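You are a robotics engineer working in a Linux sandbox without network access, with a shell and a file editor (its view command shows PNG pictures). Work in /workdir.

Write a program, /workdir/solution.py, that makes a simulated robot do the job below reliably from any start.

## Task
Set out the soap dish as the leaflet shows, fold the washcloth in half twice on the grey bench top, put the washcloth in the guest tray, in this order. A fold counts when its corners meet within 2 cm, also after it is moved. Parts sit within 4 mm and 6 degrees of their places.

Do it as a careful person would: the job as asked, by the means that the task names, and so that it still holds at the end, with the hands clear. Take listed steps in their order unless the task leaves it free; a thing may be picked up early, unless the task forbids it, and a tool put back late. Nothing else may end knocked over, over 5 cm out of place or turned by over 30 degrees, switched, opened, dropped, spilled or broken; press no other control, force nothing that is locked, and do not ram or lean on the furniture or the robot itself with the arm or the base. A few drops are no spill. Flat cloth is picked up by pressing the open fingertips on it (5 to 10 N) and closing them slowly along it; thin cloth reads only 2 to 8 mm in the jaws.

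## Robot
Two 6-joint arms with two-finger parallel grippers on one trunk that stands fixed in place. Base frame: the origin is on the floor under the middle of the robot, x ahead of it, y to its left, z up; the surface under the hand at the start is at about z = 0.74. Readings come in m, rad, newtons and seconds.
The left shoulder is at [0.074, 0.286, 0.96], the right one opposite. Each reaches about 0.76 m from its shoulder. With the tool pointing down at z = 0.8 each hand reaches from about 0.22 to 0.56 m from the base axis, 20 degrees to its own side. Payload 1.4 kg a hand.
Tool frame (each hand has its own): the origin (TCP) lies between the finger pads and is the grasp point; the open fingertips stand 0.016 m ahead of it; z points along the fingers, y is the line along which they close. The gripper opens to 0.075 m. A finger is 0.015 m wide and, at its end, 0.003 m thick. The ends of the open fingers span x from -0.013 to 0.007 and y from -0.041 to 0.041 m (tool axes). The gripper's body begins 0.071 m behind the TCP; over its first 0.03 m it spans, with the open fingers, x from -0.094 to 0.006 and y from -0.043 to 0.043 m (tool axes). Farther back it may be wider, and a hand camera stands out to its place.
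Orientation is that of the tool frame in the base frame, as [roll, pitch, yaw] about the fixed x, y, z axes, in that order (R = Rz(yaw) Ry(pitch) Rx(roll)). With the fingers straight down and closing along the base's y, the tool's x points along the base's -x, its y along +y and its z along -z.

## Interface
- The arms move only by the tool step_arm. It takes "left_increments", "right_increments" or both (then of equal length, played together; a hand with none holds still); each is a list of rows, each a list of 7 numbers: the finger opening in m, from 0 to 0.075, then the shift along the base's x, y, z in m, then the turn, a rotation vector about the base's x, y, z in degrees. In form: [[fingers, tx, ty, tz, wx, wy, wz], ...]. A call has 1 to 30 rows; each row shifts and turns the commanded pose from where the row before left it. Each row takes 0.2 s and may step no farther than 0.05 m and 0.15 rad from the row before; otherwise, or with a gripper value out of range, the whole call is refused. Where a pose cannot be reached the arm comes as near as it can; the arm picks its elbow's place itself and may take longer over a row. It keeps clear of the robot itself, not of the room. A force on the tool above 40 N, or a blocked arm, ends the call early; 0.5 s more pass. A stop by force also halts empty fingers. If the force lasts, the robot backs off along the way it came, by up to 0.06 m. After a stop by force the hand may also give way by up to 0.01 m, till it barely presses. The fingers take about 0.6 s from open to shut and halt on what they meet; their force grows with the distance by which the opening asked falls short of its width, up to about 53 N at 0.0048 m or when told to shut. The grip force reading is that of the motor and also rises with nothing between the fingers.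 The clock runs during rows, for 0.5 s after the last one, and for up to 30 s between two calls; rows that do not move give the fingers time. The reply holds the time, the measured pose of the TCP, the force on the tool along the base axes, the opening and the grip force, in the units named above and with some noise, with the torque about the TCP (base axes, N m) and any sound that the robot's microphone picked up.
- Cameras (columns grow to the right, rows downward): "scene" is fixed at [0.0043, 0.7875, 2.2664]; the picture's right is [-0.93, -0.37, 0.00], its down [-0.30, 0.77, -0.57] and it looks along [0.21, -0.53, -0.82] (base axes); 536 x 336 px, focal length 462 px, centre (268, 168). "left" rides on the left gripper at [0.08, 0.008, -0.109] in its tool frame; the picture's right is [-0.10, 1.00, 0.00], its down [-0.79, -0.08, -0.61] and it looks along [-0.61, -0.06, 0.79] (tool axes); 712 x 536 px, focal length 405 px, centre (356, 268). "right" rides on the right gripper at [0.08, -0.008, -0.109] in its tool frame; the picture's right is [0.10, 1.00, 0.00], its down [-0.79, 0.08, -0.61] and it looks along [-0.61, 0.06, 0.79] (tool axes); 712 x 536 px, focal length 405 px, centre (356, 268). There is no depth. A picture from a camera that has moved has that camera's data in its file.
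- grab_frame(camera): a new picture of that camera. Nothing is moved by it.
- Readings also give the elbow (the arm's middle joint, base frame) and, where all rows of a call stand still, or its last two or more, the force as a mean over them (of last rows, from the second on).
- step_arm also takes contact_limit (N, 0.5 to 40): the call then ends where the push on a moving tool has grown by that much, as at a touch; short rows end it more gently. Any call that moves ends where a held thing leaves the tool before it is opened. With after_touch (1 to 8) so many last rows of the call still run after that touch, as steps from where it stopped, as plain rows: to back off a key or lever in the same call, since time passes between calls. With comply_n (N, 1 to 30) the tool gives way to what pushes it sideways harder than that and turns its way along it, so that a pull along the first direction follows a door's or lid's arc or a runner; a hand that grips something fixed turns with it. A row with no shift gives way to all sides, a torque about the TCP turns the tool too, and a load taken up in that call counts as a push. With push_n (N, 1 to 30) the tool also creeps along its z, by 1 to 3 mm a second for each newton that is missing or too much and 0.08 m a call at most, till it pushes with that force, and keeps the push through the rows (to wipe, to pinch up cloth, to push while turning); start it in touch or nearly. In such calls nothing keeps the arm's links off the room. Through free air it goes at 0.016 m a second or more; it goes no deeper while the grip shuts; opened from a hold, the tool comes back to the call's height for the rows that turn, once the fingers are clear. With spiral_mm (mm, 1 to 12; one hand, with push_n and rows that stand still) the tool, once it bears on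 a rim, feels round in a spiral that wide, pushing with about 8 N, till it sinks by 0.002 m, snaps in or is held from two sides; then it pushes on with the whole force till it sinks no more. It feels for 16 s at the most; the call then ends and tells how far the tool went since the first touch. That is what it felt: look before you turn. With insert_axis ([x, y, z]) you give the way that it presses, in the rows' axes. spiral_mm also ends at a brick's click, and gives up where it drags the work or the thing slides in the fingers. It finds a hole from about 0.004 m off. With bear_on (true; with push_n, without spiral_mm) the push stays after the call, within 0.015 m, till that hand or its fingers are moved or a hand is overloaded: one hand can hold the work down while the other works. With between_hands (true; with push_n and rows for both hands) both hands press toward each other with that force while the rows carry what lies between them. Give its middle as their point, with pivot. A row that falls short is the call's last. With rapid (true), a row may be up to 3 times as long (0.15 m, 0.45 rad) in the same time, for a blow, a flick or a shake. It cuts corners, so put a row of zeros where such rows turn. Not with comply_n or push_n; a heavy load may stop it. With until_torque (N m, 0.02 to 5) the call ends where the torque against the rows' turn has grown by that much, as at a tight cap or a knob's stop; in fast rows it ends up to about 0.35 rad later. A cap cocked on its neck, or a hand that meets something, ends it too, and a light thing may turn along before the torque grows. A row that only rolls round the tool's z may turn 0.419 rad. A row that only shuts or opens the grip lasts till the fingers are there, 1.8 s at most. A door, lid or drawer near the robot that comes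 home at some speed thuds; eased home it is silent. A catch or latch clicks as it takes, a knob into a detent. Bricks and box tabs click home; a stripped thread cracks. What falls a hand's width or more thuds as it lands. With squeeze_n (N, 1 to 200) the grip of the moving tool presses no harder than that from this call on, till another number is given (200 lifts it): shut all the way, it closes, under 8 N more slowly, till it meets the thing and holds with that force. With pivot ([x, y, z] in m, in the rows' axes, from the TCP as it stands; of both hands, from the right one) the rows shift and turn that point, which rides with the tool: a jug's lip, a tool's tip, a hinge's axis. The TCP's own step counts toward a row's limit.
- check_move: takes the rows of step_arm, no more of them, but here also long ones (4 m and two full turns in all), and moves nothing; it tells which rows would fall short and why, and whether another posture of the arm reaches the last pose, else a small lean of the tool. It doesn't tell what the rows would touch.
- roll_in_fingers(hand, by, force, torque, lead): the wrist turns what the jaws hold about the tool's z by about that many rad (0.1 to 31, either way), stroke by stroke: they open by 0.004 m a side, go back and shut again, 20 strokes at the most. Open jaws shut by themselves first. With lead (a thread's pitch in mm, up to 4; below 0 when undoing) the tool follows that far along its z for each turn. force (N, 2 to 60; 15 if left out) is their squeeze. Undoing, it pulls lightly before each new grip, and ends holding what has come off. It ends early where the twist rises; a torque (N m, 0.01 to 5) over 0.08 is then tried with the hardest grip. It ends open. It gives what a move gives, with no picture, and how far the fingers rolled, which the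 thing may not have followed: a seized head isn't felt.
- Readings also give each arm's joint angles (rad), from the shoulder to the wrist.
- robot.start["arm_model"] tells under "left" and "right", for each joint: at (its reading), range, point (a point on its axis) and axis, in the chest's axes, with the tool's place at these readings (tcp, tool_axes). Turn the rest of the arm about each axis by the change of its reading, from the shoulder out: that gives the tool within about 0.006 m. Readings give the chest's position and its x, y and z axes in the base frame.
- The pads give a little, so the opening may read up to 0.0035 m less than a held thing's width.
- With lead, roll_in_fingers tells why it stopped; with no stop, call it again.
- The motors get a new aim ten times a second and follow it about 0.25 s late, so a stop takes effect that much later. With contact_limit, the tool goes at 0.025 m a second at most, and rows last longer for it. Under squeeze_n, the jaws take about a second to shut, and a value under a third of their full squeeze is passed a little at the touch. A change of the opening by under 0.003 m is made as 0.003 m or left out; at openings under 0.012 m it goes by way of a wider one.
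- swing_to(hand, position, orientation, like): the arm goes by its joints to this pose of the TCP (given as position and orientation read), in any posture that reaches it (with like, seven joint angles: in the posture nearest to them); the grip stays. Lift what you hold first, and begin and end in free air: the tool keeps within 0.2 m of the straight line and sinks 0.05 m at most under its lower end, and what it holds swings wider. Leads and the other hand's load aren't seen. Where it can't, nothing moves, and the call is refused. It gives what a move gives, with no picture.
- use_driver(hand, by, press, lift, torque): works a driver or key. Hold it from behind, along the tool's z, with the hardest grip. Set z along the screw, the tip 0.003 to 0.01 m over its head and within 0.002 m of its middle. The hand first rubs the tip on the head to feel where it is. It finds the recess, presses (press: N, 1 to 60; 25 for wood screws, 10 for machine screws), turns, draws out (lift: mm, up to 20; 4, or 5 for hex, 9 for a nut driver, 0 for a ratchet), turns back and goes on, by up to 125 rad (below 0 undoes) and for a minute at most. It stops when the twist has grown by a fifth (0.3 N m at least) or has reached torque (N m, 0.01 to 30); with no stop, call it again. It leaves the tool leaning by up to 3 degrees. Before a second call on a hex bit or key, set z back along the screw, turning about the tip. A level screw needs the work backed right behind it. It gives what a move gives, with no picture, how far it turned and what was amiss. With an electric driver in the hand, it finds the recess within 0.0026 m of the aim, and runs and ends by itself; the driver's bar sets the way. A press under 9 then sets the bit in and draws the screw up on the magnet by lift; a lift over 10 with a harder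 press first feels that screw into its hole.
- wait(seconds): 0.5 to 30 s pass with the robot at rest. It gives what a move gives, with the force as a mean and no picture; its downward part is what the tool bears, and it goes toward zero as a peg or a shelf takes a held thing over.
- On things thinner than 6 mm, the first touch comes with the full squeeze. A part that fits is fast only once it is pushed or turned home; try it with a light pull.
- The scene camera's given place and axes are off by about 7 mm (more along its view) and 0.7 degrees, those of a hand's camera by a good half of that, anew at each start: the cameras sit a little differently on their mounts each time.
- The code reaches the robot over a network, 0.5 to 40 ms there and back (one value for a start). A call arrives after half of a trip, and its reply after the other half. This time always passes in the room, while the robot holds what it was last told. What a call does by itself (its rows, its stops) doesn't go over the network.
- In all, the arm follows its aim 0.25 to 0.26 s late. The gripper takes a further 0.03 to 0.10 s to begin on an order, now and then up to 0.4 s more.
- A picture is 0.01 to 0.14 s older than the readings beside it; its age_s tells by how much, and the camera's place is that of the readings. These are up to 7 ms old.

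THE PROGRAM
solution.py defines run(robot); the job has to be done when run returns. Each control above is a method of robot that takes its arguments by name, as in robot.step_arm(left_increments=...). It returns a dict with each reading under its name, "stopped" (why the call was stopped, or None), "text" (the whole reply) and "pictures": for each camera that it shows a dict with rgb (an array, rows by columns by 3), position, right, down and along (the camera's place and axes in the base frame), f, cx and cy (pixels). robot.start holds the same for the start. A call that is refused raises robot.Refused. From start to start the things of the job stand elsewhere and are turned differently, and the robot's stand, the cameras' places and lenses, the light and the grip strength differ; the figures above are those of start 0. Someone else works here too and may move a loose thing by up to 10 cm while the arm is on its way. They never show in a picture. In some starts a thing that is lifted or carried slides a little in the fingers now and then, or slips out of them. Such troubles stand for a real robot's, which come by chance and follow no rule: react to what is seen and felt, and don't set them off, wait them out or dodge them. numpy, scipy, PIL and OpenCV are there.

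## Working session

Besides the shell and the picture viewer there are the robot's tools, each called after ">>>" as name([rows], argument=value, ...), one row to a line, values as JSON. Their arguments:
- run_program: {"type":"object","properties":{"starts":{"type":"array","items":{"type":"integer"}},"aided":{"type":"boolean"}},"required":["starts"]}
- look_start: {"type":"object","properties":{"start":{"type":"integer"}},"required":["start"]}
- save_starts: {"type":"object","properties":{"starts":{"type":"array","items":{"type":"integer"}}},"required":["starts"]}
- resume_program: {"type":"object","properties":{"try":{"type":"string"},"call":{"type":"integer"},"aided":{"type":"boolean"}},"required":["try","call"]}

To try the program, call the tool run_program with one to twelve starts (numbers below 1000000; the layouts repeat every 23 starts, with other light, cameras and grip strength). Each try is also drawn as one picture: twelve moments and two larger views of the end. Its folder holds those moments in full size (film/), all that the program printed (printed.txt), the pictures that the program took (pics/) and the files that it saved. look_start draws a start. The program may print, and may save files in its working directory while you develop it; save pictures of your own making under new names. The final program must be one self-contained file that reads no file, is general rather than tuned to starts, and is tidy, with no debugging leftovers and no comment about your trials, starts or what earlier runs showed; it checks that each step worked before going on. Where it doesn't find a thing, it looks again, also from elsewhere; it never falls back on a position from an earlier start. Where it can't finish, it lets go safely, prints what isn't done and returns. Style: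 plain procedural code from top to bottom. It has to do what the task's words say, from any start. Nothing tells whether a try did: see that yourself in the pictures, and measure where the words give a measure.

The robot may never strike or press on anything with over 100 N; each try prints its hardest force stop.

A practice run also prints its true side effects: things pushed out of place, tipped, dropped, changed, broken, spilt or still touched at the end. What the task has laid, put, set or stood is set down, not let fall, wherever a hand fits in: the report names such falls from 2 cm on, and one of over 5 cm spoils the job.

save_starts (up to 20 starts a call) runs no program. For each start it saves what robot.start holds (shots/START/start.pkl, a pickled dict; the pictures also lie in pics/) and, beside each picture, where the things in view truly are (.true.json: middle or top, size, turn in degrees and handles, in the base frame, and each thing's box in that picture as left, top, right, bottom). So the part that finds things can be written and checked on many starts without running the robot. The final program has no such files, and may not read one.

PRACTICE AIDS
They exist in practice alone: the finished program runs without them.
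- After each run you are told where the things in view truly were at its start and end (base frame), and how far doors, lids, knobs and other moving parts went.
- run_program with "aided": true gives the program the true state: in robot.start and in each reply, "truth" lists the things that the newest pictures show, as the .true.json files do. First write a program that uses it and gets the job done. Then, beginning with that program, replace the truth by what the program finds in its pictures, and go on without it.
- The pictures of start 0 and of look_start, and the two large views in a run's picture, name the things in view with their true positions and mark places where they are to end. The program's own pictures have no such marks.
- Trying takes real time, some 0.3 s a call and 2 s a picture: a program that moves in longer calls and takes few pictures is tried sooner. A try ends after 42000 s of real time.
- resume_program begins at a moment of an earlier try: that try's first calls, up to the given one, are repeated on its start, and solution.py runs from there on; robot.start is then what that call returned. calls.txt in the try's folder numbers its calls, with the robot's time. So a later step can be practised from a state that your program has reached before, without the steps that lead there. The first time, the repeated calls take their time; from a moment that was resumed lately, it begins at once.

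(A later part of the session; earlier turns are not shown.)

```bash
cd /workdir; wc -l src/*.py; cat src/50_cloth.py
```

```text
   417 src/10_arm.py
   483 src/20_see.py
   183 src/30_survey.py
   547 src/40_parts.py
   803 src/50_cloth.py
    55 src/60_job.py
  2488 total


# ------------------------------------------------------------------ seeing the cloth

SIDE = 0.272    # of the cloth when it lies flat
FINE = 0.001    # cell of its outline
BLUNT = 12      # the cost of taking a place on the outline that is no corner

# By the number of its folds: the size of the cloth's outline; how far that size, its sides and its corners
# may be off; and the level of its edge.
FOLDED_SIZE = np.array([(0.277, 0.277), (0.140, 0.281), (0.144, 0.136)])
FOLDED_PLAY = np.array([(0.0055, 0.0055, 0.008, 0.009), (0.007, 0.013, 0.018, 0.018), (0.013, 0.011, 0.013, 0.016)])
EDGE_LEVEL = (0.002, 0.006, 0.012)
CORNERS_APART = (0.0, 0.0155, 0.019)   # the most that is put up with, by the number of folds


def cloth_outline(views, middle, level=0.002, span=0.3):
    """The outline of the green patch near middle that all the views agree on: points 1 mm apart,
    anticlockwise, and for each whether it is the cloth's own edge and not that of a view."""
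    grid = grid_over(middle[:2] - span, middle[:2] + span, FINE)
    green, seen = np.ones(grid.shape[:2], bool), np.zeros(grid.shape[:2], bool)
    for view in views:
        view = view | {"blind": ndimage.maximum_filter(view["blind"], 15)}
        tone, shown = from_above(view, cv2.blur(shade(view, GREEN), (3, 3)), BENCH_Z + level, grid)
        green &= (tone > 0.27) | (shown == 0)
        seen |= shown > 0
    mask = cv2.morphologyEx((green & seen).astype(np.uint8), cv2.MORPH_CLOSE, np.ones((3, 3)))
    _, labels, stats, centres = cv2.connectedComponentsWithStats(cv2.morphologyEx(mask, cv2.MORPH_OPEN, np.ones((3, 3))))
    pieces = (stats[:, cv2.CC_STAT_AREA] > 800) & (np.linalg.norm(centres * FINE - span, axis=1) < 0.2)
    mask = (pieces[labels] & (labels > 0)).astype(np.uint8)
    if not mask.any():
        return None
    mask |= cv2.fillConvexPoly(0 * mask, cv2.convexHull(cv2.findNonZero(mask)), 1) & ~seen
    contour = max(cv2.findContours(mask, cv2.RETR_EXTERNAL, cv2.CHAIN_APPROX_NONE)[0], key=cv2.contourArea)
    if cv2.contourArea(contour) * FINE ** 2 < 0.004:
        return None
    columns, rows = contour[::-1 if cv2.contourArea(contour, True) > 0 else 1, 0].T
    points = ndimage.gaussian_filter1d(grid[rows, columns], 1.0, axis=0, mode="wrap")
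    along = np.cumsum(np.linalg.norm(points - np.roll(points, 1, 0), axis=1))
    even = np.searchsorted(along, np.arange(0, along[-1], FINE))
    sure = ndimage.minimum_filter(seen, 7, mode="constant")[rows, columns]
    return {"points": points[even], "sure": sure[even], "area": cv2.contourArea(contour) * FINE ** 2,
            "middle": np.r_[(points.min(0) + points.max(0)) / 2, BENCH_Z]}


def grip_points(outline):
    """The outline's corners, and some places between them: for each its index and place, its heading into
    the cloth, and how unlike a square's corner it is."""
    points = outline["points"] @ [1, 1j]
    legs = {count: (np.roll(points, -count) - points, np.roll(points, count) - points) for count in (12, 32)}
    near, far = (np.angle(behind / (ahead + 1e-9)) % (2 * np.pi) for ahead, behind in legs.values())
    costs = (np.maximum(near - 95 * DEG, 0) / (15 * DEG)) ** 2 + ((far - 90 * DEG) / (25 * DEG)) ** 2
    sharp = (near + far == ndimage.minimum_filter1d(near + far, 41, mode="wrap")) & (np.maximum(near, far) < 135 * DEG)
    blunt = (np.arange(len(points)) % 30 == 0) & (far < 190 * DEG) & ~ndimage.maximum_filter1d(sharp, 41, mode="wrap")
    usable = ndimage.minimum_filter1d(outline["sure"], 25, mode="wrap") & (bench_margin(outline["points"]) > -0.005)
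    return [{"index": i, "place": np.r_[outline["points"][i], BENCH_Z], "inwards": np.angle(legs[32][0][i]) + far[i] / 2,
             "cost": min(costs[i], 7) if sharp[i] else BLUNT} for i in np.flatnonzero((sharp | blunt) & usable)]


def edge_cost(outline, first, second):
    """How unlike one of the cloth's edges the outline is, from one grip point anticlockwise to another."""
    points = np.roll(outline["points"] @ [1, 1j], -first["index"])
    points = points[:(second["index"] - first["index"]) % len(points) + 1] - points[0]
    bulge, excess = (points / np.exp(1j * np.angle(points[-1]))).imag, len(points) * FINE - SIDE - 0.008
    better, worse = sorted([first["cost"], second["cost"]])
    return max(120 * excess, -10 * excess) - 28 * bulge.min() + 90 * bulge.max() + 0.6 * better + 0.5 * worse


def box_of(outline, yaw=0.0):
    """The four straight sides that follow an outline, as a box whose x axis is near yaw: its pose, size and
    corners (near right, far right, far left, near left), and how far the outline strays from it."""
    points = outline["points"]
    angle = cv2.minAreaRect((points * 1000).astype(np.float32))[2] * DEG
    axes = yaw_matrix(yaw + wrap(angle - yaw, np.pi / 2))[:2, :2]
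    local = points @ axes
    low, high = local.min(0), local.max(0)
    lines = {}
    for axis in (0, 1):
        inner = outline["sure"] & (abs(local[:, 1 - axis] - (low + high)[1 - axis] / 2) < 0.42 * (high - low)[1 - axis])
        for end, edge in ((-1, low[axis]), (1, high[axis])):
            side = local[inner & (abs(local[:, axis] - edge) < 0.25 * (high - low)[axis])]
            lines[axis, end] = np.polyfit(side[:, 1 - axis], side[:, axis], 1) if len(side) > 30 else (0.0, edge)
    corners = []
    for sx, sy in ((-1, -1), (1, -1), (1, 1), (-1, 1)):
        (a, b), (c, d) = lines[0, sx], lines[1, sy]
        corners.append(axes @ np.linalg.solve([[1, -a], [-c, 1]], [b, d]))
    corners = np.c_[corners, np.full(4, BENCH_Z)]
    along, across = np.array([[-1, 1, 1, -1], [-1, -1, 1, 1]]) @ corners / 2
    both = unit(along) + unit(np.cross(across, UP))
    strays = [abs(cv2.pointPolygonTest(corners[:, :2].astype(np.float32), point, True))
              for point in points[outline["sure"]].tolist()]
    return {"pose": (corners.mean(0), yaw_matrix(np.arctan2(both[1], both[0]))), "corners": corners,
            "size": np.linalg.norm([along, across], axis=1), "stray": max(strays, default=1.0),
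            "gaps": np.linalg.norm(points - corners[:, None, :2], axis=2).min(1)}


def lies_folded(box, folds, slack=1.0):
    """Whether a box is that of the cloth with so many neat folds."""
    return (np.r_[abs(box["size"] - FOLDED_SIZE[folds]), box["stray"], box["gaps"].max()] < slack * FOLDED_PLAY[folds]).all()


def layer_corners(view, rough, outwards):
    """The corners of a fold's layers that show from above, in the two outward axes at the rough corner:
    those that stand out farthest either way, and the one where the innermost edges meet."""
    cell, low = 0.0005, -0.075
    local = grid_over((low, low), (0.03, 0.03), cell)
    tones, shown = from_above(view, np.dstack([view["log"][..., 1], shade(view, GREEN)]), rough[2], rough[:2] + local @ outwards)
    green = local[ndimage.binary_opening((tones[..., 1] > 0.27) & (shown > 0), iterations=3)]
    if not len(green):
        return None
    corners = green[(green @ [[1, 0.35], [0.35, 1]]).argmax(0)]
    outer, lines = corners.diagonal(), []
    slopes, along = np.arange(-0.24, 0.25, 0.015), np.arange(-0.06, -0.015, cell)
    for axis in (0, 1):
        sharp, broad = (ndimage.gaussian_filter1d(tones[..., 0], width, axis, 1) for width in (1.3, 4.0))
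        steps = np.clip(sharp - broad, -0.02, 0.02) * (ndimage.minimum_filter(shown, 21) > 0)
        offsets = outer[axis] + np.arange(-0.045, 0.003, cell)
        places = np.broadcast_arrays(offsets[:, None, None] + slopes[:, None] * along, outer[1 - axis] + along)
        score = abs(ndimage.map_coordinates(steps, (np.array(places[::1 - 2 * axis]) - low) / cell, order=1).mean(2))
        edges = np.argwhere((score > 0.0065) & (score == ndimage.maximum_filter(score, (13, 99))))
        offset, slope = (offsets[edges[0, 0]], slopes[edges[0, 1]]) if len(edges) else (outer[axis], 0.0)
        lines.append((slope, offset - slope * outer[1 - axis]))
    (a, b), (c, d) = lines
    return np.r_[corners, [np.linalg.solve([[1, -a], [-c, 1]], [b, d])]]


def corners_apart(box, folds, floor=0.0):
    """How far apart the layers end at the far corners of a folded cloth's box, as seen from straight above."""
    gaps = []
    for side in (-1, 1)[:3 - folds]:
        outwards = box["pose"][1].T[:2] * [[1], [side]]
        rough = box["corners"][2 if side > 0 else 1] + (floor + EDGE_LEVEL[folds]) * UP
        hand = nearest_hand(rough)
        ARM[hand]["grip"], swing = 0.0, 120 * DEG if hand == "left" else -120 * DEG
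        view = go_look(hand, rough - 0.014 * outwards.sum(0), 0.25, swing, -16.5 * DEG, above=21 * DEG, floor=0.83)
        corners = layer_corners(view, rough, outwards[:, :2]) if view else None
        gaps.append(np.inf if corners is None else cdist(corners, corners).max())
        dbg("APART", folds, hand, gaps[-1], rough, yaw_of(box["pose"][1]), view and view["pose"][0] - rough, corner_log("apart"))
    return max(gaps)


def is_neat(box, folds, slack, floor=0.0):
    return lies_folded(box, folds, slack) and corners_apart(box, folds, floor) < slack * CORNERS_APART[folds]


def look_at_cloth(middle, folds):
    """The cloth's outline in pictures from both hands, with the fingers shut and out of the way."""
    for _ in range(3):
        views = []
        for hand in HANDS:
            ARM[hand]["grip"] = 0.0
            views.append(go_look(hand, np.r_[middle[:2], BENCH_Z], 0.42 - 0.05 * folds, lean=-25 * DEG, above=(5 + 4 * folds) * DEG))
        outline = cloth_outline([view for view in views if view], middle, EDGE_LEVEL[folds])
        if not outline or np.linalg.norm((outline["middle"] - middle)[:2]) < 0.06:
            break
        middle = outline["middle"]
    dbg("BOX", folds, bx(outline and box_of(outline)), outline and outline["area"] / SIDE ** 2, cloth_log(f"look {folds}"))
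    return outline


def find_cloth(folds=0):
    """Looks for the cloth where the fixed camera shows it, and then all over the bench."""
    for hand in HANDS:
        park(hand)
    middle = work_place()
    rough = cloth_outline([look("scene")], middle, span=0.36)
    for place in ([rough["middle"]] if rough else []) + [middle, middle - 0.15 * Y, middle + 0.15 * Y]:
        outline = look_at_cloth(place, folds)
        if outline:
            return outline
    return None


def work_place():
    """The middle of the part of the bench that both hands reach and that has room for the flat cloth."""
    position, axes = THINGS["tray"]
    tray_edge = position[1] + abs(axes[1, :2]) @ SHAPES["tray"]["size"][:2] / 2
    y = min(max(0.02, tray_edge + SIDE / 2 + 0.04), BENCH["left"] - SIDE / 2 - 0.03)
    return np.array([max(BENCH["front"] + 0.165, 0.41), y, BENCH_Z])


def fold_place():
    """Where the middle of the first fold is laid down, with the rest of the cloth beyond it."""
    return np.array([max(BENCH["front"] + 0.05, 0.345), work_place()[1], BENCH_Z])


# ------------------------------------------------------------------ handling the cloth

def clears_stand(hand, pose):
    """Whether the hand's camera and wrist keep ahead of the robot's own stand, or above it."""
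    tcp, joints, _ = chain(hand, joints_for(hand, [pose])[0][0])
    camera = tcp[0] + tcp[1] @ (ARM[hand]["camera"][0] + TIP)
    return (camera[0] > 0.2 or camera[2] > 0.885) and (joints[3, 0] > 0.19 or joints[3, 2] > 0.93)


def pinch_pose(hand, point, yaw, least=10 * DEG):
    """The fingertips' pose for a pinch at this point, leaning as little as the reach allows; or None."""
    for lean in [*np.arange(least, 33 * DEG, 2 * DEG), 4 * DEG]:
        pose = point, tool_axes(yaw, lean)
        if in_reach(hand, [pose, raised(pose, 0.06)], 0.06) and clears_stand(hand, pose):
            return pose
    return None


def glide(stops, step=0.02, **options):
    """Takes the fingertips through these poses without a halt, tipping the tools where the reach needs it.
    If the call is cut short, they go on from where they are."""
    last, paths = {hand: hand_pose(hand) for hand in stops[0]}, {hand: [] for hand in stops[0]}
    for stop in stops:
        count = 1 + int(max(apart(last[hand], pose, 0.18) for hand, pose in stop.items()) / step)
        for hand, pose in stop.items():
            paths[hand] += [lifted_joints(hand, between(last[hand], pose, (i + 1) / count)) for i in range(count)]
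        last = stop
    for _ in range(3):
        if follow(paths, **options):
            break
        reached = sum(np.linalg.norm(path - ARM[hand]["q"], axis=1) for hand, path in paths.items()).argmin()
        paths = {hand: path[reached:] for hand, path in paths.items()}


def shifted(poses, shift):
    return {hand: (pose[0] + shift, pose[1]) for hand, pose in poses.items()}


def holds_cloth(hands):
    return all(ARM[hand]["width"] > 0.001 for hand in hands)


def hover_over(hand, pose, opening, level=0.002, height=0.06):
    """Goes over a place where the cloth is to be pinched, and gives its outline as seen from there."""
    ARM[hand]["grip"] = opening
    travel(hand, raised(pose, height), 0.84)
    return cloth_outline([still_look(hand)], pose[0], level)


def poise(poses):
    """Brings the fingertips to these poses with care that both stand equally high."""
    move(poses, 0.012)
    for slack in (0.0015, 0.0015, 0.0018, 0.0022, 0.003):
        off = {hand: joints_for(hand, [pose])[0] for hand, pose in poses.items() if apart(hand_pose(hand), pose, 0.12) > slack}
        if off:
            follow(off)


def shut_slowly(hands):
    widths = {hand: min(ARM[hand]["width"], ARM[hand]["grip"]) for hand in hands}
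    steps = np.arange(1, 3 + max(max(widths.values()) - 0.012, 0) // 0.004) * 0.004
    return send({hand: still_rows(list(np.where(width - steps > 0.0119, width - steps, 0.0)) + [0.0, 0.0])
                 for hand, width in widths.items()}, squeeze_n=200)


def pinch(poses, thickness=0.003, force=7):
    """Presses the open fingertips on the cloth and closes them slowly along it."""
    poise(shifted(poses, (thickness + 0.007) * UP))
    dbg("over", pinch_log(poses))
    move(shifted(poses, (thickness - 0.002) * UP), 0.005, touching=True)
    for _ in range(3):
        press(poses, force)
        dbg("pressed", pinch_log(poses))
        if shut_slowly(poses):
            break
    dbg("closed", pinch_log(poses))
    for hand in poses:
        ARM[hand]["grip"] = 0.0
    return holds_cloth(poses)


def release(hands, opening=0.03):
    """Opens the fingers on cloth that lies on something, and draws them back clear of it."""
    for hand in hands:
        ARM[hand]["grip"] = opening
    for _ in range(2):
        if send({hand: still_rows([opening] * 3) for hand in hands}):
            break
    poses = {hand: hand_pose(hand) for hand in hands}
    glide([{hand: (pose[0] + 0.06 * UP - 0.07 * pose[1][:, 2] * [1, 1, 0], pose[1]) for hand, pose in poses.items()}], 0.014)


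def drape(ends, way, path):
< truncated lines 288-486 >
...e, EDGE_LEVEL[folds]), box)


def side_grip(hand, box):
    """The pose for a pinch at the middle of the box's left or right side."""
    side = 1 if hand == "left" else -1
    axes = box["pose"][1]
    point = box["corners"][[2, 3] if hand == "left" else [0, 1]].mean(0) + axes @ [0.0073 - side * 0.0013, -side * 0.02, 0]
    return pinch_pose(hand, point, yaw_of(axes) - side * np.pi / 2, 12 * DEG)


def pinch_sides(box, opening):
    poses = {}
    for hand in HANDS:
        pose = side_grip(hand, box)
        seen = pose and box_near(hover_over(hand, pose, opening), box)
        poses[hand] = seen and side_grip(hand, seen)
        if not poses[hand]:
            return None
    dbg("fold 1 at", [ps(p) for p in poses.values()])
    if pinch(poses):
        dbg("pinched", cloth_log("pinched"), look("left") and look("right") and "")
        return poses
    return release(HANDS)


def fold_first(box):
    """Pinches the flat cloth at the middle of both sides, lifts it till the halves hang together, and lays it down."""
    opening = 0.05
    poses = pinch_sides(box, opening)
    if not poses:
        return False
    length = SIDE / 2 - opening / 2 + 0.003
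    glide([shifted(poses, (length + 0.038) * UP)])
    half = np.linalg.norm(poses["left"][0] - poses["right"][0]) / 2 + 0.001
    middle = fold_place()
    ends = {hand: tipped((middle + side * half * Y, tool_axes(-side * np.pi / 2, 12 * DEG)), X, 30 * DEG)
            for hand, side in zip(HANDS, (1, -1))}
    return drape(ends, -X, path_onto_bench(length, 0.006))


def slide(hand, grip, frame, goal, thickness):
    """Presses the open fingertips on the cloth and slides it, so that frame comes to goal."""
    ARM[hand]["grip"] = 0.07
    travel(hand, raised(grip, 0.05), 0.84)
    poise({hand: raised(grip, thickness + 0.007)})
    move({hand: raised(grip, thickness - 0.002)}, 0.005, touching=True)
    press([hand], 3)
    held = compose(inverse(frame), raised(grip, hand_pose(hand)[0][2] - grip[0][2]))
    beyond = goal[0] + 0.014 * unit(goal[0] - frame[0]), goal[1]
    count = 2 + int(apart(frame, beyond, 0.1) / 0.008)
    poses = [compose(between(frame, beyond, (i + 1) / count), held) for i in range(count)]
    dbg("slide room", joints_for(hand, poses)[1].min())
    follow({hand: [lifted_joints(hand, pose) for pose in poses]}, push=3)
    back_off(hand, 0.06)


def over_the_edge(box):
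    """Slides the strip till its left end stands out over the bench's edge, and gives its box there."""
    for _ in range(5):
        box = close_box("left", box, 1)
        if not box:
            return None
        axes, end, edge = box["pose"][1], box["corners"][[2, 3]].mean(0), BENCH["left"]
        dbg("overhang", end[1] - edge, edge)
        if 0.015 < end[1] - edge < 0.025 and abs(yaw_of(axes)) < 6 * DEG and abs(end[0] - fold_place()[0] - 0.055) < 0.02:
            return box
        goal = flat_pose(fold_place()[0] + 0.055, edge + 0.0215 - box["size"][1] / 2, BENCH_Z, 0)
        slide("left", (end - 0.065 * axes[:, 1], axes @ tool_axes(-np.pi / 2, 5 * DEG)), box["pose"], goal, 0.006)
        box = box | {"pose": goal}
    return None


def take_end(point, way):
    """Shuts the left hand on both layers of the strip's end at this point. Gives the tool's axes as they would be
    without the tilt, or None if it got nothing."""
    for tilt, lean in product(np.array([55, 50, 45]) * DEG, np.array([10, 15, 20, 25]) * DEG):
        upright = tool_axes(np.arctan2(way[0], -way[1]), lean)
        grip = tipped((point + 0.005 * UP, upright), way, tilt)
        if in_reach("left", [grip, (grip[0] - 0.05 * way, grip[1])], 0.08):
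            break
    dbg("end grip", tilt / DEG, lean / DEG)
    ARM["left"]["grip"] = 0.07
    travel("left", (grip[0] - 0.05 * way + 0.01 * UP, grip[1]), 0.84)
    poise({"left": grip})
    shut_slowly(["left"])
    ARM["left"]["grip"] = 0.0
    dbg("end gripped", look("left") and "", cloth_log("gripped"))
    return upright if ARM["left"]["width"] > 0.0015 else release(["left"])


def far_corner(box, side):
    """The strip's far left (1) or far right (-1) corner, from a close look at it."""
    ahead, outwards = box["pose"][1][:, 0], side * box["pose"][1][:, 1]
    rough = box["corners"][2 if side > 0 else 1]
    inside = rough - 0.025 * (ahead + outwards)
    view = go_look("left", inside, 0.24, yaw_of(box["pose"][1]) - bearing("left", inside), -12 * DEG, above=22 * DEG)
    outline = view and cloth_outline([view], inside, EDGE_LEVEL[1], 0.15)
    if not outline:
        return rough
    local = (outline["points"][outline["sure"]] - inside[:2]) @ np.c_[ahead, outwards][:2]
    reach = [local[abs(local[:, 1 - axis]) < 0.012, axis].max(initial=0.0) for axis in (0, 1)]
    dbg("far corner", side, rough[:2], (np.array(reach) - 0.025) * 1000, cloth_log("corner"))
    return inside + reach[0] * ahead + reach[1] * outwards if abs(np.array(reach) - 0.025).max() < 0.02 else rough


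def fold_second(box):
    """Takes both layers of the strip's end where it stands out over the edge, and lays it on the other end."""
    box = over_the_edge(box)
    if not box:
        return False
    ahead, way = box["pose"][1][:, 0], -box["pose"][1][:, 1]
    last, first = far_corner(box, -1), far_corner(box, 1)
    depth = min(first[1] - BENCH["left"] - 0.003, 0.016)
    upright = take_end(first + depth * way - 0.05 * ahead, way)
    if upright is None:
        return False
    start = hand_pose("left")[0] * [1, 1, 0] + BENCH_Z * UP
    end = last + (start - first) @ ahead * ahead - (start - first) @ way * way + 0.002 * (ahead - way)
    radius = np.linalg.norm(end - start) / 2

    def at(along, height, tilt):
        return {"left": tipped(((start + end) / 2 + along * (end - start) / 2 + height * radius * UP, upright), -way, tilt * DEG)}

    glide([at(-0.97, 0.25, -45), at(-0.5, 0.72, -15), at(0, 0.85, 10), at(0.5, 0.68, 30), at(0.7, 0.52, 42)], 0.013)
    settle("left", tip_pose("left", lifted_joints("left", at(0.7, 0.52, 42)["left"])), 0.002)
    dbg("mid", (hand_pose("left")[0] - at(0.7, 0.52, 42)["left"][0]) * 1000, first, last, start, end, look("left") and "", cloth_log("mid"))
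    glide([at(0.92, 0.37, 46), at(1, 0.15, 50)], 0.01)
    dbg("end down", (hand_pose("left")[0] - at(1, 0.15, 50)["left"][0]) * 1000, look("left") and "", cloth_log("down"))
    held = holds_cloth(["left"])
    release(["left"], 0.022)
    set_grip("left", 0.05, 3)
    return held


def fold_again(outline, folds):
    """Makes the next fold of a cloth that has so many, anew if the fingers miss it. Gives its outline after that."""
    for _ in range(3):
        (fold_first, fold_second)[folds](box_of(outline))
        outline = find_cloth(folds + 1)
        if not outline or not lies_folded(box_of(outline), folds, 1.5):
            break
    return outline


def fold_twice():
    """Gives the box of the neatly folded cloth, or None. After a fold that comes out askew it begins anew."""
    outline, doubts = find_cloth(), []
    for slack in (1.0, 1.0, 1.05, 1.1, 1.2, 1.5):
        outline = lay_flat(outline, doubts)
        checkpoint("flat")
        outline = outline and fold_again(outline, 0)
        checkpoint("half")
        if outline and is_neat(box_of(outline), 1, slack):
            outline = fold_again(outline, 1)
            checkpoint("quarter")
        if not outline:
            break
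        box = box_of(outline)
        if is_neat(box, 2, slack):
            return box
        fold_ends = box["corners"][[0, 3] if box["size"][1] > 0.2 else [0, 2, 3]]
        doubts = [(end, 6) for end in fold_ends]
    return None


# ------------------------------------------------------------------ bringing the cloth to the tray

def well_middle():
    return compose(THINGS["tray"], flat_pose(0, WELL_Y, TRAY_FLOOR, 0))[0]


def edge_grip(hand, point, inwards, tilt, opening=0.0):
    """The pose of a hand that points along inwards with one finger over the other, the lower one's tip at this point."""
    point = point + opening / 2 * (np.cos(tilt * DEG) * inwards + np.sin(tilt * DEG) * UP)
    return {hand: tipped((point, tool_axes(np.arctan2(-inwards[0], inwards[1]))), inwards, tilt * DEG)}


def grip_all_layers(hand, least):
    """Shuts the fingers on an edge of the folded cloth, and tells whether it is at least this thick."""
    shut_slowly([hand])
    ARM[hand]["grip"] = 0.0
    dbg("layers", hand, ARM[hand]["width"], look(hand) and "", corner_log(hand + " shut"))
    return ARM[hand]["width"] > least


def take_near_side(box):
    """Slides a finger of the left hand along the bench top under the folded cloth's near side, and grips that."""
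    inwards, ARM["left"]["grip"] = box["pose"][1][:, 0], 0.06
    edge = box["corners"][0] + 0.025 * box["pose"][1][:, 1]

    def at(depth, height):
        return edge_grip("left", edge + depth * inwards + height * UP, inwards, 45, 0.06)

    travel("left", at(-0.014, 0.03)["left"], 0.84)
    poise(at(-0.01, 0.01))
    move(at(-0.01, 0.001), 0.005, touching=True)
    press(["left"], 1.5)
    dbg("on bench", pinch_log(at(-0.01, 0.002)))
    level = hand_pose("left")[0][2] - at(0, 0)["left"][0][2]
    for lift in (0.0015, 0.003, 0.0045):
        goal = at(0.006, level + lift)
        move(goal, 0.005, touching=True, contact_limit=25)
        dbg("under", pinch_log(at(0.006, 0.002)), look("left") and "")
        if (goal["left"][0] - hand_pose("left")[0]) @ inwards < 0.004:
            return grip_all_layers("left", 0.006)
        move(at(-0.01, level + lift + 0.0015), 0.005, touching=True)
    return False


def take_right_side(box):
    """The left hand lifts the near side, so that the right side gapes, and lays it on a finger of the right hand."""
    (ahead, inwards, _), low = box["pose"][1].T, hand_pose("left")
    edge = box["corners"][1] - 0.06 * ahead

    def at(depth, height, opening=0.07):
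        return edge_grip("right", edge + depth * inwards + height * UP, inwards, 62, opening)

    glide([{"left": (low[0] + 0.06 * UP + 0.015 * ahead + 0.008 * inwards, low[1])}], 0.012)
    ARM["right"]["grip"] = 0.07
    travel("right", at(-0.03, 0.02)["right"], 0.84)
    poise(at(-0.012, 0.003))
    dbg("before", pinch_log(at(-0.012, 0.003)), look("right") and "", corner_log("propped"))
    if not holds_cloth(["left"]):
        return False
    move(at(0.03, 0.003), 0.007, touching=True)
    dbg("in", pinch_log(at(0.03, 0.003)), look("right") and "")
    glide([{"left": (low[0] - 0.008 * ahead, low[1])}], 0.012)
    ARM["right"]["grip"] = 0.045
    move(at(0.022, 0.006, 0.045), 0.004, touching=True)
    return grip_all_layers("right", 0.0077)


def take_folded(box):
    """Lifts the folded cloth by all four layers of its right side, which keeps their corners together."""
    right = close_box("right", box, 2)
    left = right and close_box("left", right, 2)
    if not left:
        return False
    held = take_near_side(left) and take_right_side(right)
    release(["left"], 0.04)
    park("left")
    if not held:
        release(["right"], 0.045)
        return False
    start, inwards = hand_pose("right")[0], right["pose"][1][:, 1]
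    glide([edge_grip("right", start + 0.045 * UP + 0.005 * inwards, inwards, 62),
           edge_grip("right", np.r_[(start + 0.05 * inwards)[:2], BENCH_Z + 0.205], inwards, 10)], 0.014)
    dbg("hanging", look("right") and "", corner_log("hanging"))
    return holds_cloth(["right"])


def path_into_tray():
    """The right hand's way that lowers the hanging cloth at one side of the compartment and draws it across.
    The layers stay as they lie once they touch down, so the fingers are as level by then as the soap dish allows.
    Of the four such ways it is the one that the arm follows best."""
    T = TRY.get("T", 64)
    path = ((-0.06, 0.2, 10), (-0.05, 0.15, T), (-0.05, 0.112, T), (-0.028, 0.088, T), (-0.006, 0.068, 62), (0.022, 0.046, 50), (0.04, 0.026, 42))
    plans = []
    for angle in np.arange(4) * np.pi / 2:
        way = THINGS["tray"][1] @ heading(angle)
        middle = well_middle() + 0.009 * np.cross(UP, way)
        stops = [edge_grip("right", middle + along * way + up * UP, -way, tilt) for along, up, tilt in path]
        misses = [apart(tip_pose("right", lifted_joints("right", stop["right"])), stop["right"]) for stop in stops]
        plans.append((np.mean(misses), stops))
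    dbg("ways", [round(float(p[0]) / 0.06 / DEG) for p in plans], "tray yaw", round(yaw_of(THINGS["tray"][1]) / DEG))
    return min(plans, key=lambda plan: plan[0])[1]


def lay_in_tray():
    """Lays the hanging cloth down in the compartment, and gives its heading there."""
    stops = path_into_tray()
    glide(stops[:1], 0.016, rest=3)
    if holds_cloth(["right"]):
        glide(stops[1:], 0.011)
        dbg("laid", pinch_log(stops[-1]), look("right") and "", corner_log("laid"))
    release(["right"], 0.03)
    return yaw_of(stops[-1]["right"][1])


def cloth_at_tray():
    """The cloth's outline, if it lies in the tray's compartment or half over its wall."""
    well, ARM["right"]["grip"] = well_middle(), 0.0
    views = [go_look("right", well, 0.28, swing, -15 * DEG, above=16 * DEG) for swing in (-0.4, 0.4)]
    found = measure(views[0], "tray", THINGS["tray"], 0.12)
    note_tray(found["pose"] if found else THINGS["tray"])
    well = well_middle()
    outline = cloth_outline([view for view in views if view], well, TRAY_FLOOR + EDGE_LEVEL[2], 0.17)
    dbg("BOX tray", bx(outline and box_of(outline)), "well", well, outline and overhang(outline), cloth_log("tray"))
    return outline if outline and np.linalg.norm(outline["middle"] - well) < 0.11 else None


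def overhang(outline):
    """How far the cloth stands out of the tray's compartment."""
    return abs((outline["points"] - well_middle()[:2]) @ THINGS["tray"][1][:2, :2]).max() - WELL / 2


def draw_in(outline):
    """Slides cloth that lies partly on the tray's wall to the middle of the compartment."""
    well = well_middle()
    shift = (well - outline["middle"]) * [1, 1, 0]
    point = well - shift + 0.045 * unit(shift)
    yaw = bearing("right", point)
    grip = pinch_pose("right", point, yaw + wrap(np.arctan2(shift[1], shift[0]) - yaw, np.pi), 5 * DEG)
    if grip:
        slide("right", grip, (point, LEVEL), (point + shift, LEVEL), 0.012)


def put_in_tray(box):
    """Brings the folded cloth into the tray. Gives its outline and box there, or None if it lost its shape on the way."""
    for _ in range(4):
        find_tray_with("right")
        if take_folded(box):
            yaw = lay_in_tray()
            outline = cloth_at_tray()
            for _ in range(2):
                if outline and overhang(outline) > 0.003:
                    draw_in(outline)
                    outline = cloth_at_tray()
            if outline:
                return outline, box_of(outline, yaw)
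        outline = find_cloth(2)
        box = outline and box_of(outline, yaw_of(box["pose"][1]))
        if not box or not lies_folded(box, 2, 1.5):
            break
    return None
```

```bash
cd /workdir; sed -n 286,488p src/50_cloth.py; cat src/60_job.py
```

```text
    dbg("draped", pinch_log(stops[-1]), cloth_log("draped"))
    held = holds_cloth(ends)
    release(ends)
    return held


def path_onto_bench(length, thickness):
    """A path for drape that drags the lower edge a good way, so that no corner stays tucked under."""
    return [(length + 0.1, length + 0.038), (length + 0.06, length - 0.004), (length, length - 0.032),
            (0.04, 0.04), (0.0, 0.008 + thickness)]


# ------------------------------------------------------------------ spreading the cloth

def corner_grip(hand, corner, way):
    """How to pinch a corner so that it lies untwisted once the hands have drawn the cloth along way:
    the cost, pose and opening of the pinch and the hand's last heading; None if out of reach."""
    side, opening = 1 if hand == "left" else -1, 0.03 if corner["cost"] < BLUNT else 0.045
    for cost, across in enumerate(np.array([45, 70, -45, 90, 20, 0, -20]) * DEG):   # best across an edge
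        twist, last = side * way[0] * across, 90 * DEG + way[0] * (45 * DEG - across)
        inset = 0.022 + 0.003 * abs(np.sin(2 * twist)) + (opening / 2 - 0.018) * np.sin(twist) ** 2
        point = corner["place"] + inset * heading(corner["inwards"] - 10 * DEG * np.sin(2 * twist))
        pose = last < 120 * DEG and pinch_pose(hand, point, corner["inwards"] + twist)
        if pose:
            return {"cost": 0.3 * cost, "pose": pose, "opening": opening, "last": -side * np.clip(last, 40 * DEG, 90 * DEG)}
    return None


def arm_points(hand, pose):
    """Points along the forearm and round the hand, with the fingertips at this pose."""
    joints = chain(hand, joints_for(hand, [pose])[0][0])[1]
    body = pose[0] + np.array([(0, 0, 0), (-0.06, 0, -0.1), (0.06, 0, -0.12)]) @ pose[1].T
    return np.r_[np.linspace(joints[2], joints[3], 5), joints[4:], body]


def out_of_the_way(left, right):
    """The left hand's pose, leant away and moved aside as little as leaves room for a pinch by the right hand."""
    taken = np.r_[arm_points("right", right), arm_points("right", raised(right, 0.06))]
    points = np.linspace(left[0], np.r_[right[0][:2], left[0][2]] + 0.22 * Y, 11)
    poses = [left] + [(point, tool_axes(-80 * DEG, 38 * DEG)) for point in points]
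    return next((pose for pose in poses if in_reach("left", [pose]) and clears_stand("left", pose)
                 and cdist(arm_points("left", pose), taken).min() > 0.125), poses[-1])


def blame_on(point, doubts):
    """doubts lists places with what counts against taking them."""
    return sum(blame for place, blame in doubts if np.linalg.norm(point["place"] - place) < 0.03)


def choose_corners(outline, doubts):
    """The two places of the outline that most likely are the ends of one of the cloth's edges, and the way to draw them."""
    edges, plans = [], []
    for ends in permutations(grip_points(outline), 2):
        if 0.16 < np.linalg.norm(ends[0]["place"] - ends[1]["place"]) < SIDE + 0.025:
            edges.append((edge_cost(outline, *ends) + sum(blame_on(end, doubts) for end in ends), ends))
    for (cost, ends), sign in product(sorted(edges, key=lambda edge: edge[0])[:20], (-1, 1)):
        corners = dict(zip(HANDS, ends[::-sign]))
        across = unit(corners["left"]["place"] - corners["right"]["place"])[1]
        left, right = (across > -0.1 and corner_grip(hand, corners[hand], sign * X) for hand in HANDS)
        if left and right:
            start = raised(left["pose"], 0.025)
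            drag = np.linalg.norm(out_of_the_way(start, right["pose"])[0] - start[0])
            plans.append((cost + 0.2 * (left["cost"] + right["cost"]) + 3 * drag - 0.7 * across, corners, sign * X))
    dbg("pairs", [(round(float(p[0]), 1), p[1]["left"]["place"][:2].round(3).tolist(), p[1]["right"]["place"][:2].round(3).tolist(), int(p[2][0])) for p in sorted(plans, key=lambda p: p[0])[:3]])
    return min(plans, key=lambda plan: plan[0])[1:] if plans else None


def corner_near(outline, corner):
    """The grip point of a closer look that stands for this corner: the corner as it was if a finger hides it."""
    if not outline:
        return None
    near = [(point["cost"] + (np.linalg.norm(point["place"] - corner["place"]) / 0.018) ** 2, point)
            for point in grip_points(outline)]
    if np.linalg.norm(outline["points"][~outline["sure"]] - corner["place"][:2], axis=1).min(initial=1) < 0.013:
        near.append((BLUNT - 2, corner))
    cost, point = min(near, key=lambda entry: entry[0], default=(np.inf, None))
    return point if cost < 2 * BLUNT else None


def pinch_corner(hand, corner, way):
    """Goes over a corner, chooses the pinch anew from what shows there, and lifts the corner a little.
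    Gives the hand's heading for laying it down, or None."""
    grip = corner_grip(hand, corner, way)
    for _ in range(3):
        corner = corner_near(hover_over(hand, grip["pose"], grip["opening"]), corner)
        grip = corner and corner_grip(hand, corner, way)
        dbg("corner", hand, corner and (corner["place"][:2], round(corner["inwards"] / DEG), round(float(corner["cost"]), 1)), grip and (ps(grip["pose"]), round(grip["last"] / DEG)))
        if not grip:
            break
        ARM[hand]["grip"] = grip["opening"]
        pinch({hand: grip["pose"]})
        glide([{hand: raised(grip["pose"], 0.025)}], 0.01)
        if holds_cloth([hand]):
            return grip["last"]
    return None


def take_corners(corners, way):
    """Pinches one corner after the other. Gives the last headings of the hands that got theirs, and lets go
    unless both did."""
    park("right")
    yaws = {}
    for hand in HANDS:
        if yaws:
            glide([{"left": out_of_the_way(hand_pose("left"), corner_grip(hand, corners[hand], way)["pose"])}], 0.012)
            dbg("aside", cloth_log("aside"))
        yaw = pinch_corner(hand, corners[hand], way)
        if yaw is None:
            release(["left"])
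            break
        yaws[hand] = yaw
    return yaws


def trail_out(hand):
    """Lays down cloth that hangs from one hand, drawn out aslant so that its corners show."""
    side = 1 if hand == "left" else -1
    way = heading(side * 140 * DEG)
    park(OTHER[hand])
    drape({hand: (work_place() + 0.17 * way, tool_axes(-side * 50 * DEG, 10 * DEG))}, way,
          [(0.34, 0.37), (0.31, 0.3), (0.12, 0.09), (0.0, 0.012)])


def spread(yaws, way):
    """Lifts the cloth by the two held corners, stretches their edge and draws it down flat onto the bench.
    Gives the places where these corners then lie."""
    middle = work_place()

    def parted(half, x=0.38, z=BENCH_Z + 0.3):
        lean = np.interp(half, (0.05, 0.11), (30, 16)) * DEG
        return {hand: (np.array([x, middle[1] + side * half, z]), tool_axes(yaws[hand], lean)) for hand, side in zip(HANDS, (1, -1))}

    half = min(np.linalg.norm(hand_pose("left")[0] - hand_pose("right")[0]) / 2, 0.106)
    glide([{hand: raised(hand_pose(hand), 0.08) for hand in HANDS}, parted(half)])
    while half < 0.165 and holds_cloth(HANDS) and (hand_pose("left")[0] - hand_pose("right")[0])[1] / 2 > half - 0.003:
        half += 0.006
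        glide([parted(half)])
        dbg("stretch", half, (hand_pose("left")[0] - hand_pose("right")[0]) / 2)
    if not holds_cloth(HANDS):
        trail_out(max(HANDS, key=lambda hand: ARM[hand]["width"]))
        return []
    ends = parted(half, middle[0] + 0.125 * way[0], BENCH_Z)
    sweep = ((0.28, 0.29), (0.25, 0.24), (0.2, 0.205), (0.08, 0.2))   # combs the lower corners backwards
    glide([shifted(ends, height * UP - before * way) for before, height in sweep])
    glide([shifted(ends, 0.29 * UP - 0.08 * way)])
    drape(ends, way, [(0.3, 0.29), (0.275, 0.245), (0.22, 0.19), (0.115, 0.085), (0.0, 0.012)])
    return [ends[hand][0] + 0.016 * (way + side * Y) for hand, side in zip(HANDS, (1, -1))]


def shake_out(outline, doubts=()):
    """Lifts the cloth by one corner, so that it falls open, and lays it down on the free part of the bench."""
    grips = [(point["cost"] + blame_on(point, doubts) + grip["cost"], hand, point)
             for hand in HANDS for point in grip_points(outline) if (grip := corner_grip(hand, point, -X))]
    if grips:
        _, hand, point = min(grips, key=lambda entry: entry[0])
        park(OTHER[hand])
        if pinch_corner(hand, point, -X):
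            glide([{hand: raised(hand_pose(hand), 0.32)}])
            trail_out(hand)


def lay_flat(outline, doubts):
    """Spreads the cloth till the pictures show it flat. Gives its outline then, or None."""
    for attempt in range(12):
        if not outline or lies_folded(box_of(outline), 0, 1 + 0.15 * attempt):
            return outline
        choice = choose_corners(outline, doubts)
        if not choice or len(doubts) > 4 or (attempt == 0 and outline["area"] < 0.31 * SIDE ** 2):
            shake_out(outline, doubts)
            doubts = []
        elif len(yaws := take_corners(*choice)) < 2:
            doubts = doubts + [(choice[0][HANDS[len(yaws)]]["place"], 4)]
        else:
            doubts = [(place, 1) for place in spread(yaws, choice[1])]
        outline = find_cloth()
    return None


# ------------------------------------------------------------------ folding the cloth

def box_near(outline, box):
    """The box as a closer look shows it, if it still lies there."""
    seen = outline and box_of(outline, yaw_of(box["pose"][1]))
    dbg("box near", bx(seen))
    return seen if seen and np.linalg.norm(seen["pose"][0] - box["pose"][0]) < 0.03 else None


def close_box(hand, box, folds):
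    """The box of a cloth with so many folds as a close picture from this hand shows it, or None."""
    middle, ARM[hand]["grip"] = box["pose"][0], 0.0
    swing = yaw_of(box["pose"][1]) - bearing(hand, middle)
    view = go_look(hand, middle, 0.14 + 0.6 * box["size"].max(), swing, -12 * DEG, above=16 * DEG)
    return view and box_near(cloth_outline([view], middle, EDGE_LEVEL[folds]), box)


def side_grip(hand, box):
    """The pose for a pinch at the middle of the box's left or right side."""
    side = 1 if hand == "left" else -1
    axes = box["pose"][1]
    point = box["corners"][[2, 3] if hand == "left" else [0, 1]].mean(0) + axes @ [0.0073 - side * 0.0013, -side * 0.02, 0]
    return pinch_pose(hand, point, yaw_of(axes) - side * np.pi / 2, 12 * DEG)




# ------------------------------------------------------------------ the job

def see_to_cloth():
    """Folds the cloth and lays it in the tray; if it gets there untidy, takes it out and begins anew.
    Tells what is left undone, or None."""
    for slack, last in ((1.05, False), (1.1, False), (1.2, True)):
        box = fold_twice()
        if not box:
            return "the washcloth isn't folded, nor in the tray"
        stowed = put_in_tray(box)
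        checkpoint("stowed")
        if stowed and overhang(stowed[0]) < 0.006 and is_neat(stowed[1], 2, slack, TRAY_FLOOR):
            return None
        if stowed and not last:
            shake_out(stowed[0])
    return "the washcloth doesn't lie neatly folded in the tray"


def do_job():
    """Takes the steps in their order. Tells what is left undone, or None."""
    if not survey():
        return "the tray or a part of the soap dish wasn't found, so nothing is set out or folded"
    checkpoint("survey")
    for name in PARTS:
        if not set_out(name):
            return f"the {name} isn't in its place, and the washcloth isn't folded, nor in the tray"
        checkpoint(name)
    checkpoint("parts")
    undone = see_to_cloth()
    if not (is_seated("soap", 1.6) or is_seated("soap", 1.6) or set_out("soap")):
        return "the soap isn't in its place" + (f", and {undone}" if undone else "")
    return undone


def clear_hands():
    """Sets down whatever a hand still holds, and takes both hands away."""
    for hand in HANDS:
        if ARM[hand]["grip"] == 0 and ARM[hand]["width"] > 0.002:
            position, axes = hand_pose(hand)
            move({hand: (np.r_[position[:2], BENCH_Z + 0.008], axes)}, 0.01, touching=True, contact_limit=10)
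            let_go(hand)
    for hand in HANDS:
        park(hand)


def run(robot):
    set_up(robot)
    try:
        undone = do_job()
    except robot.Refused as refusal:
        undone = f"the job was broken off, because a call was refused ({refusal})"
    clear_hands()
    print(f"Not done: {undone}." if undone else "The soap dish is set out, and the folded washcloth lies in the tray.")
```

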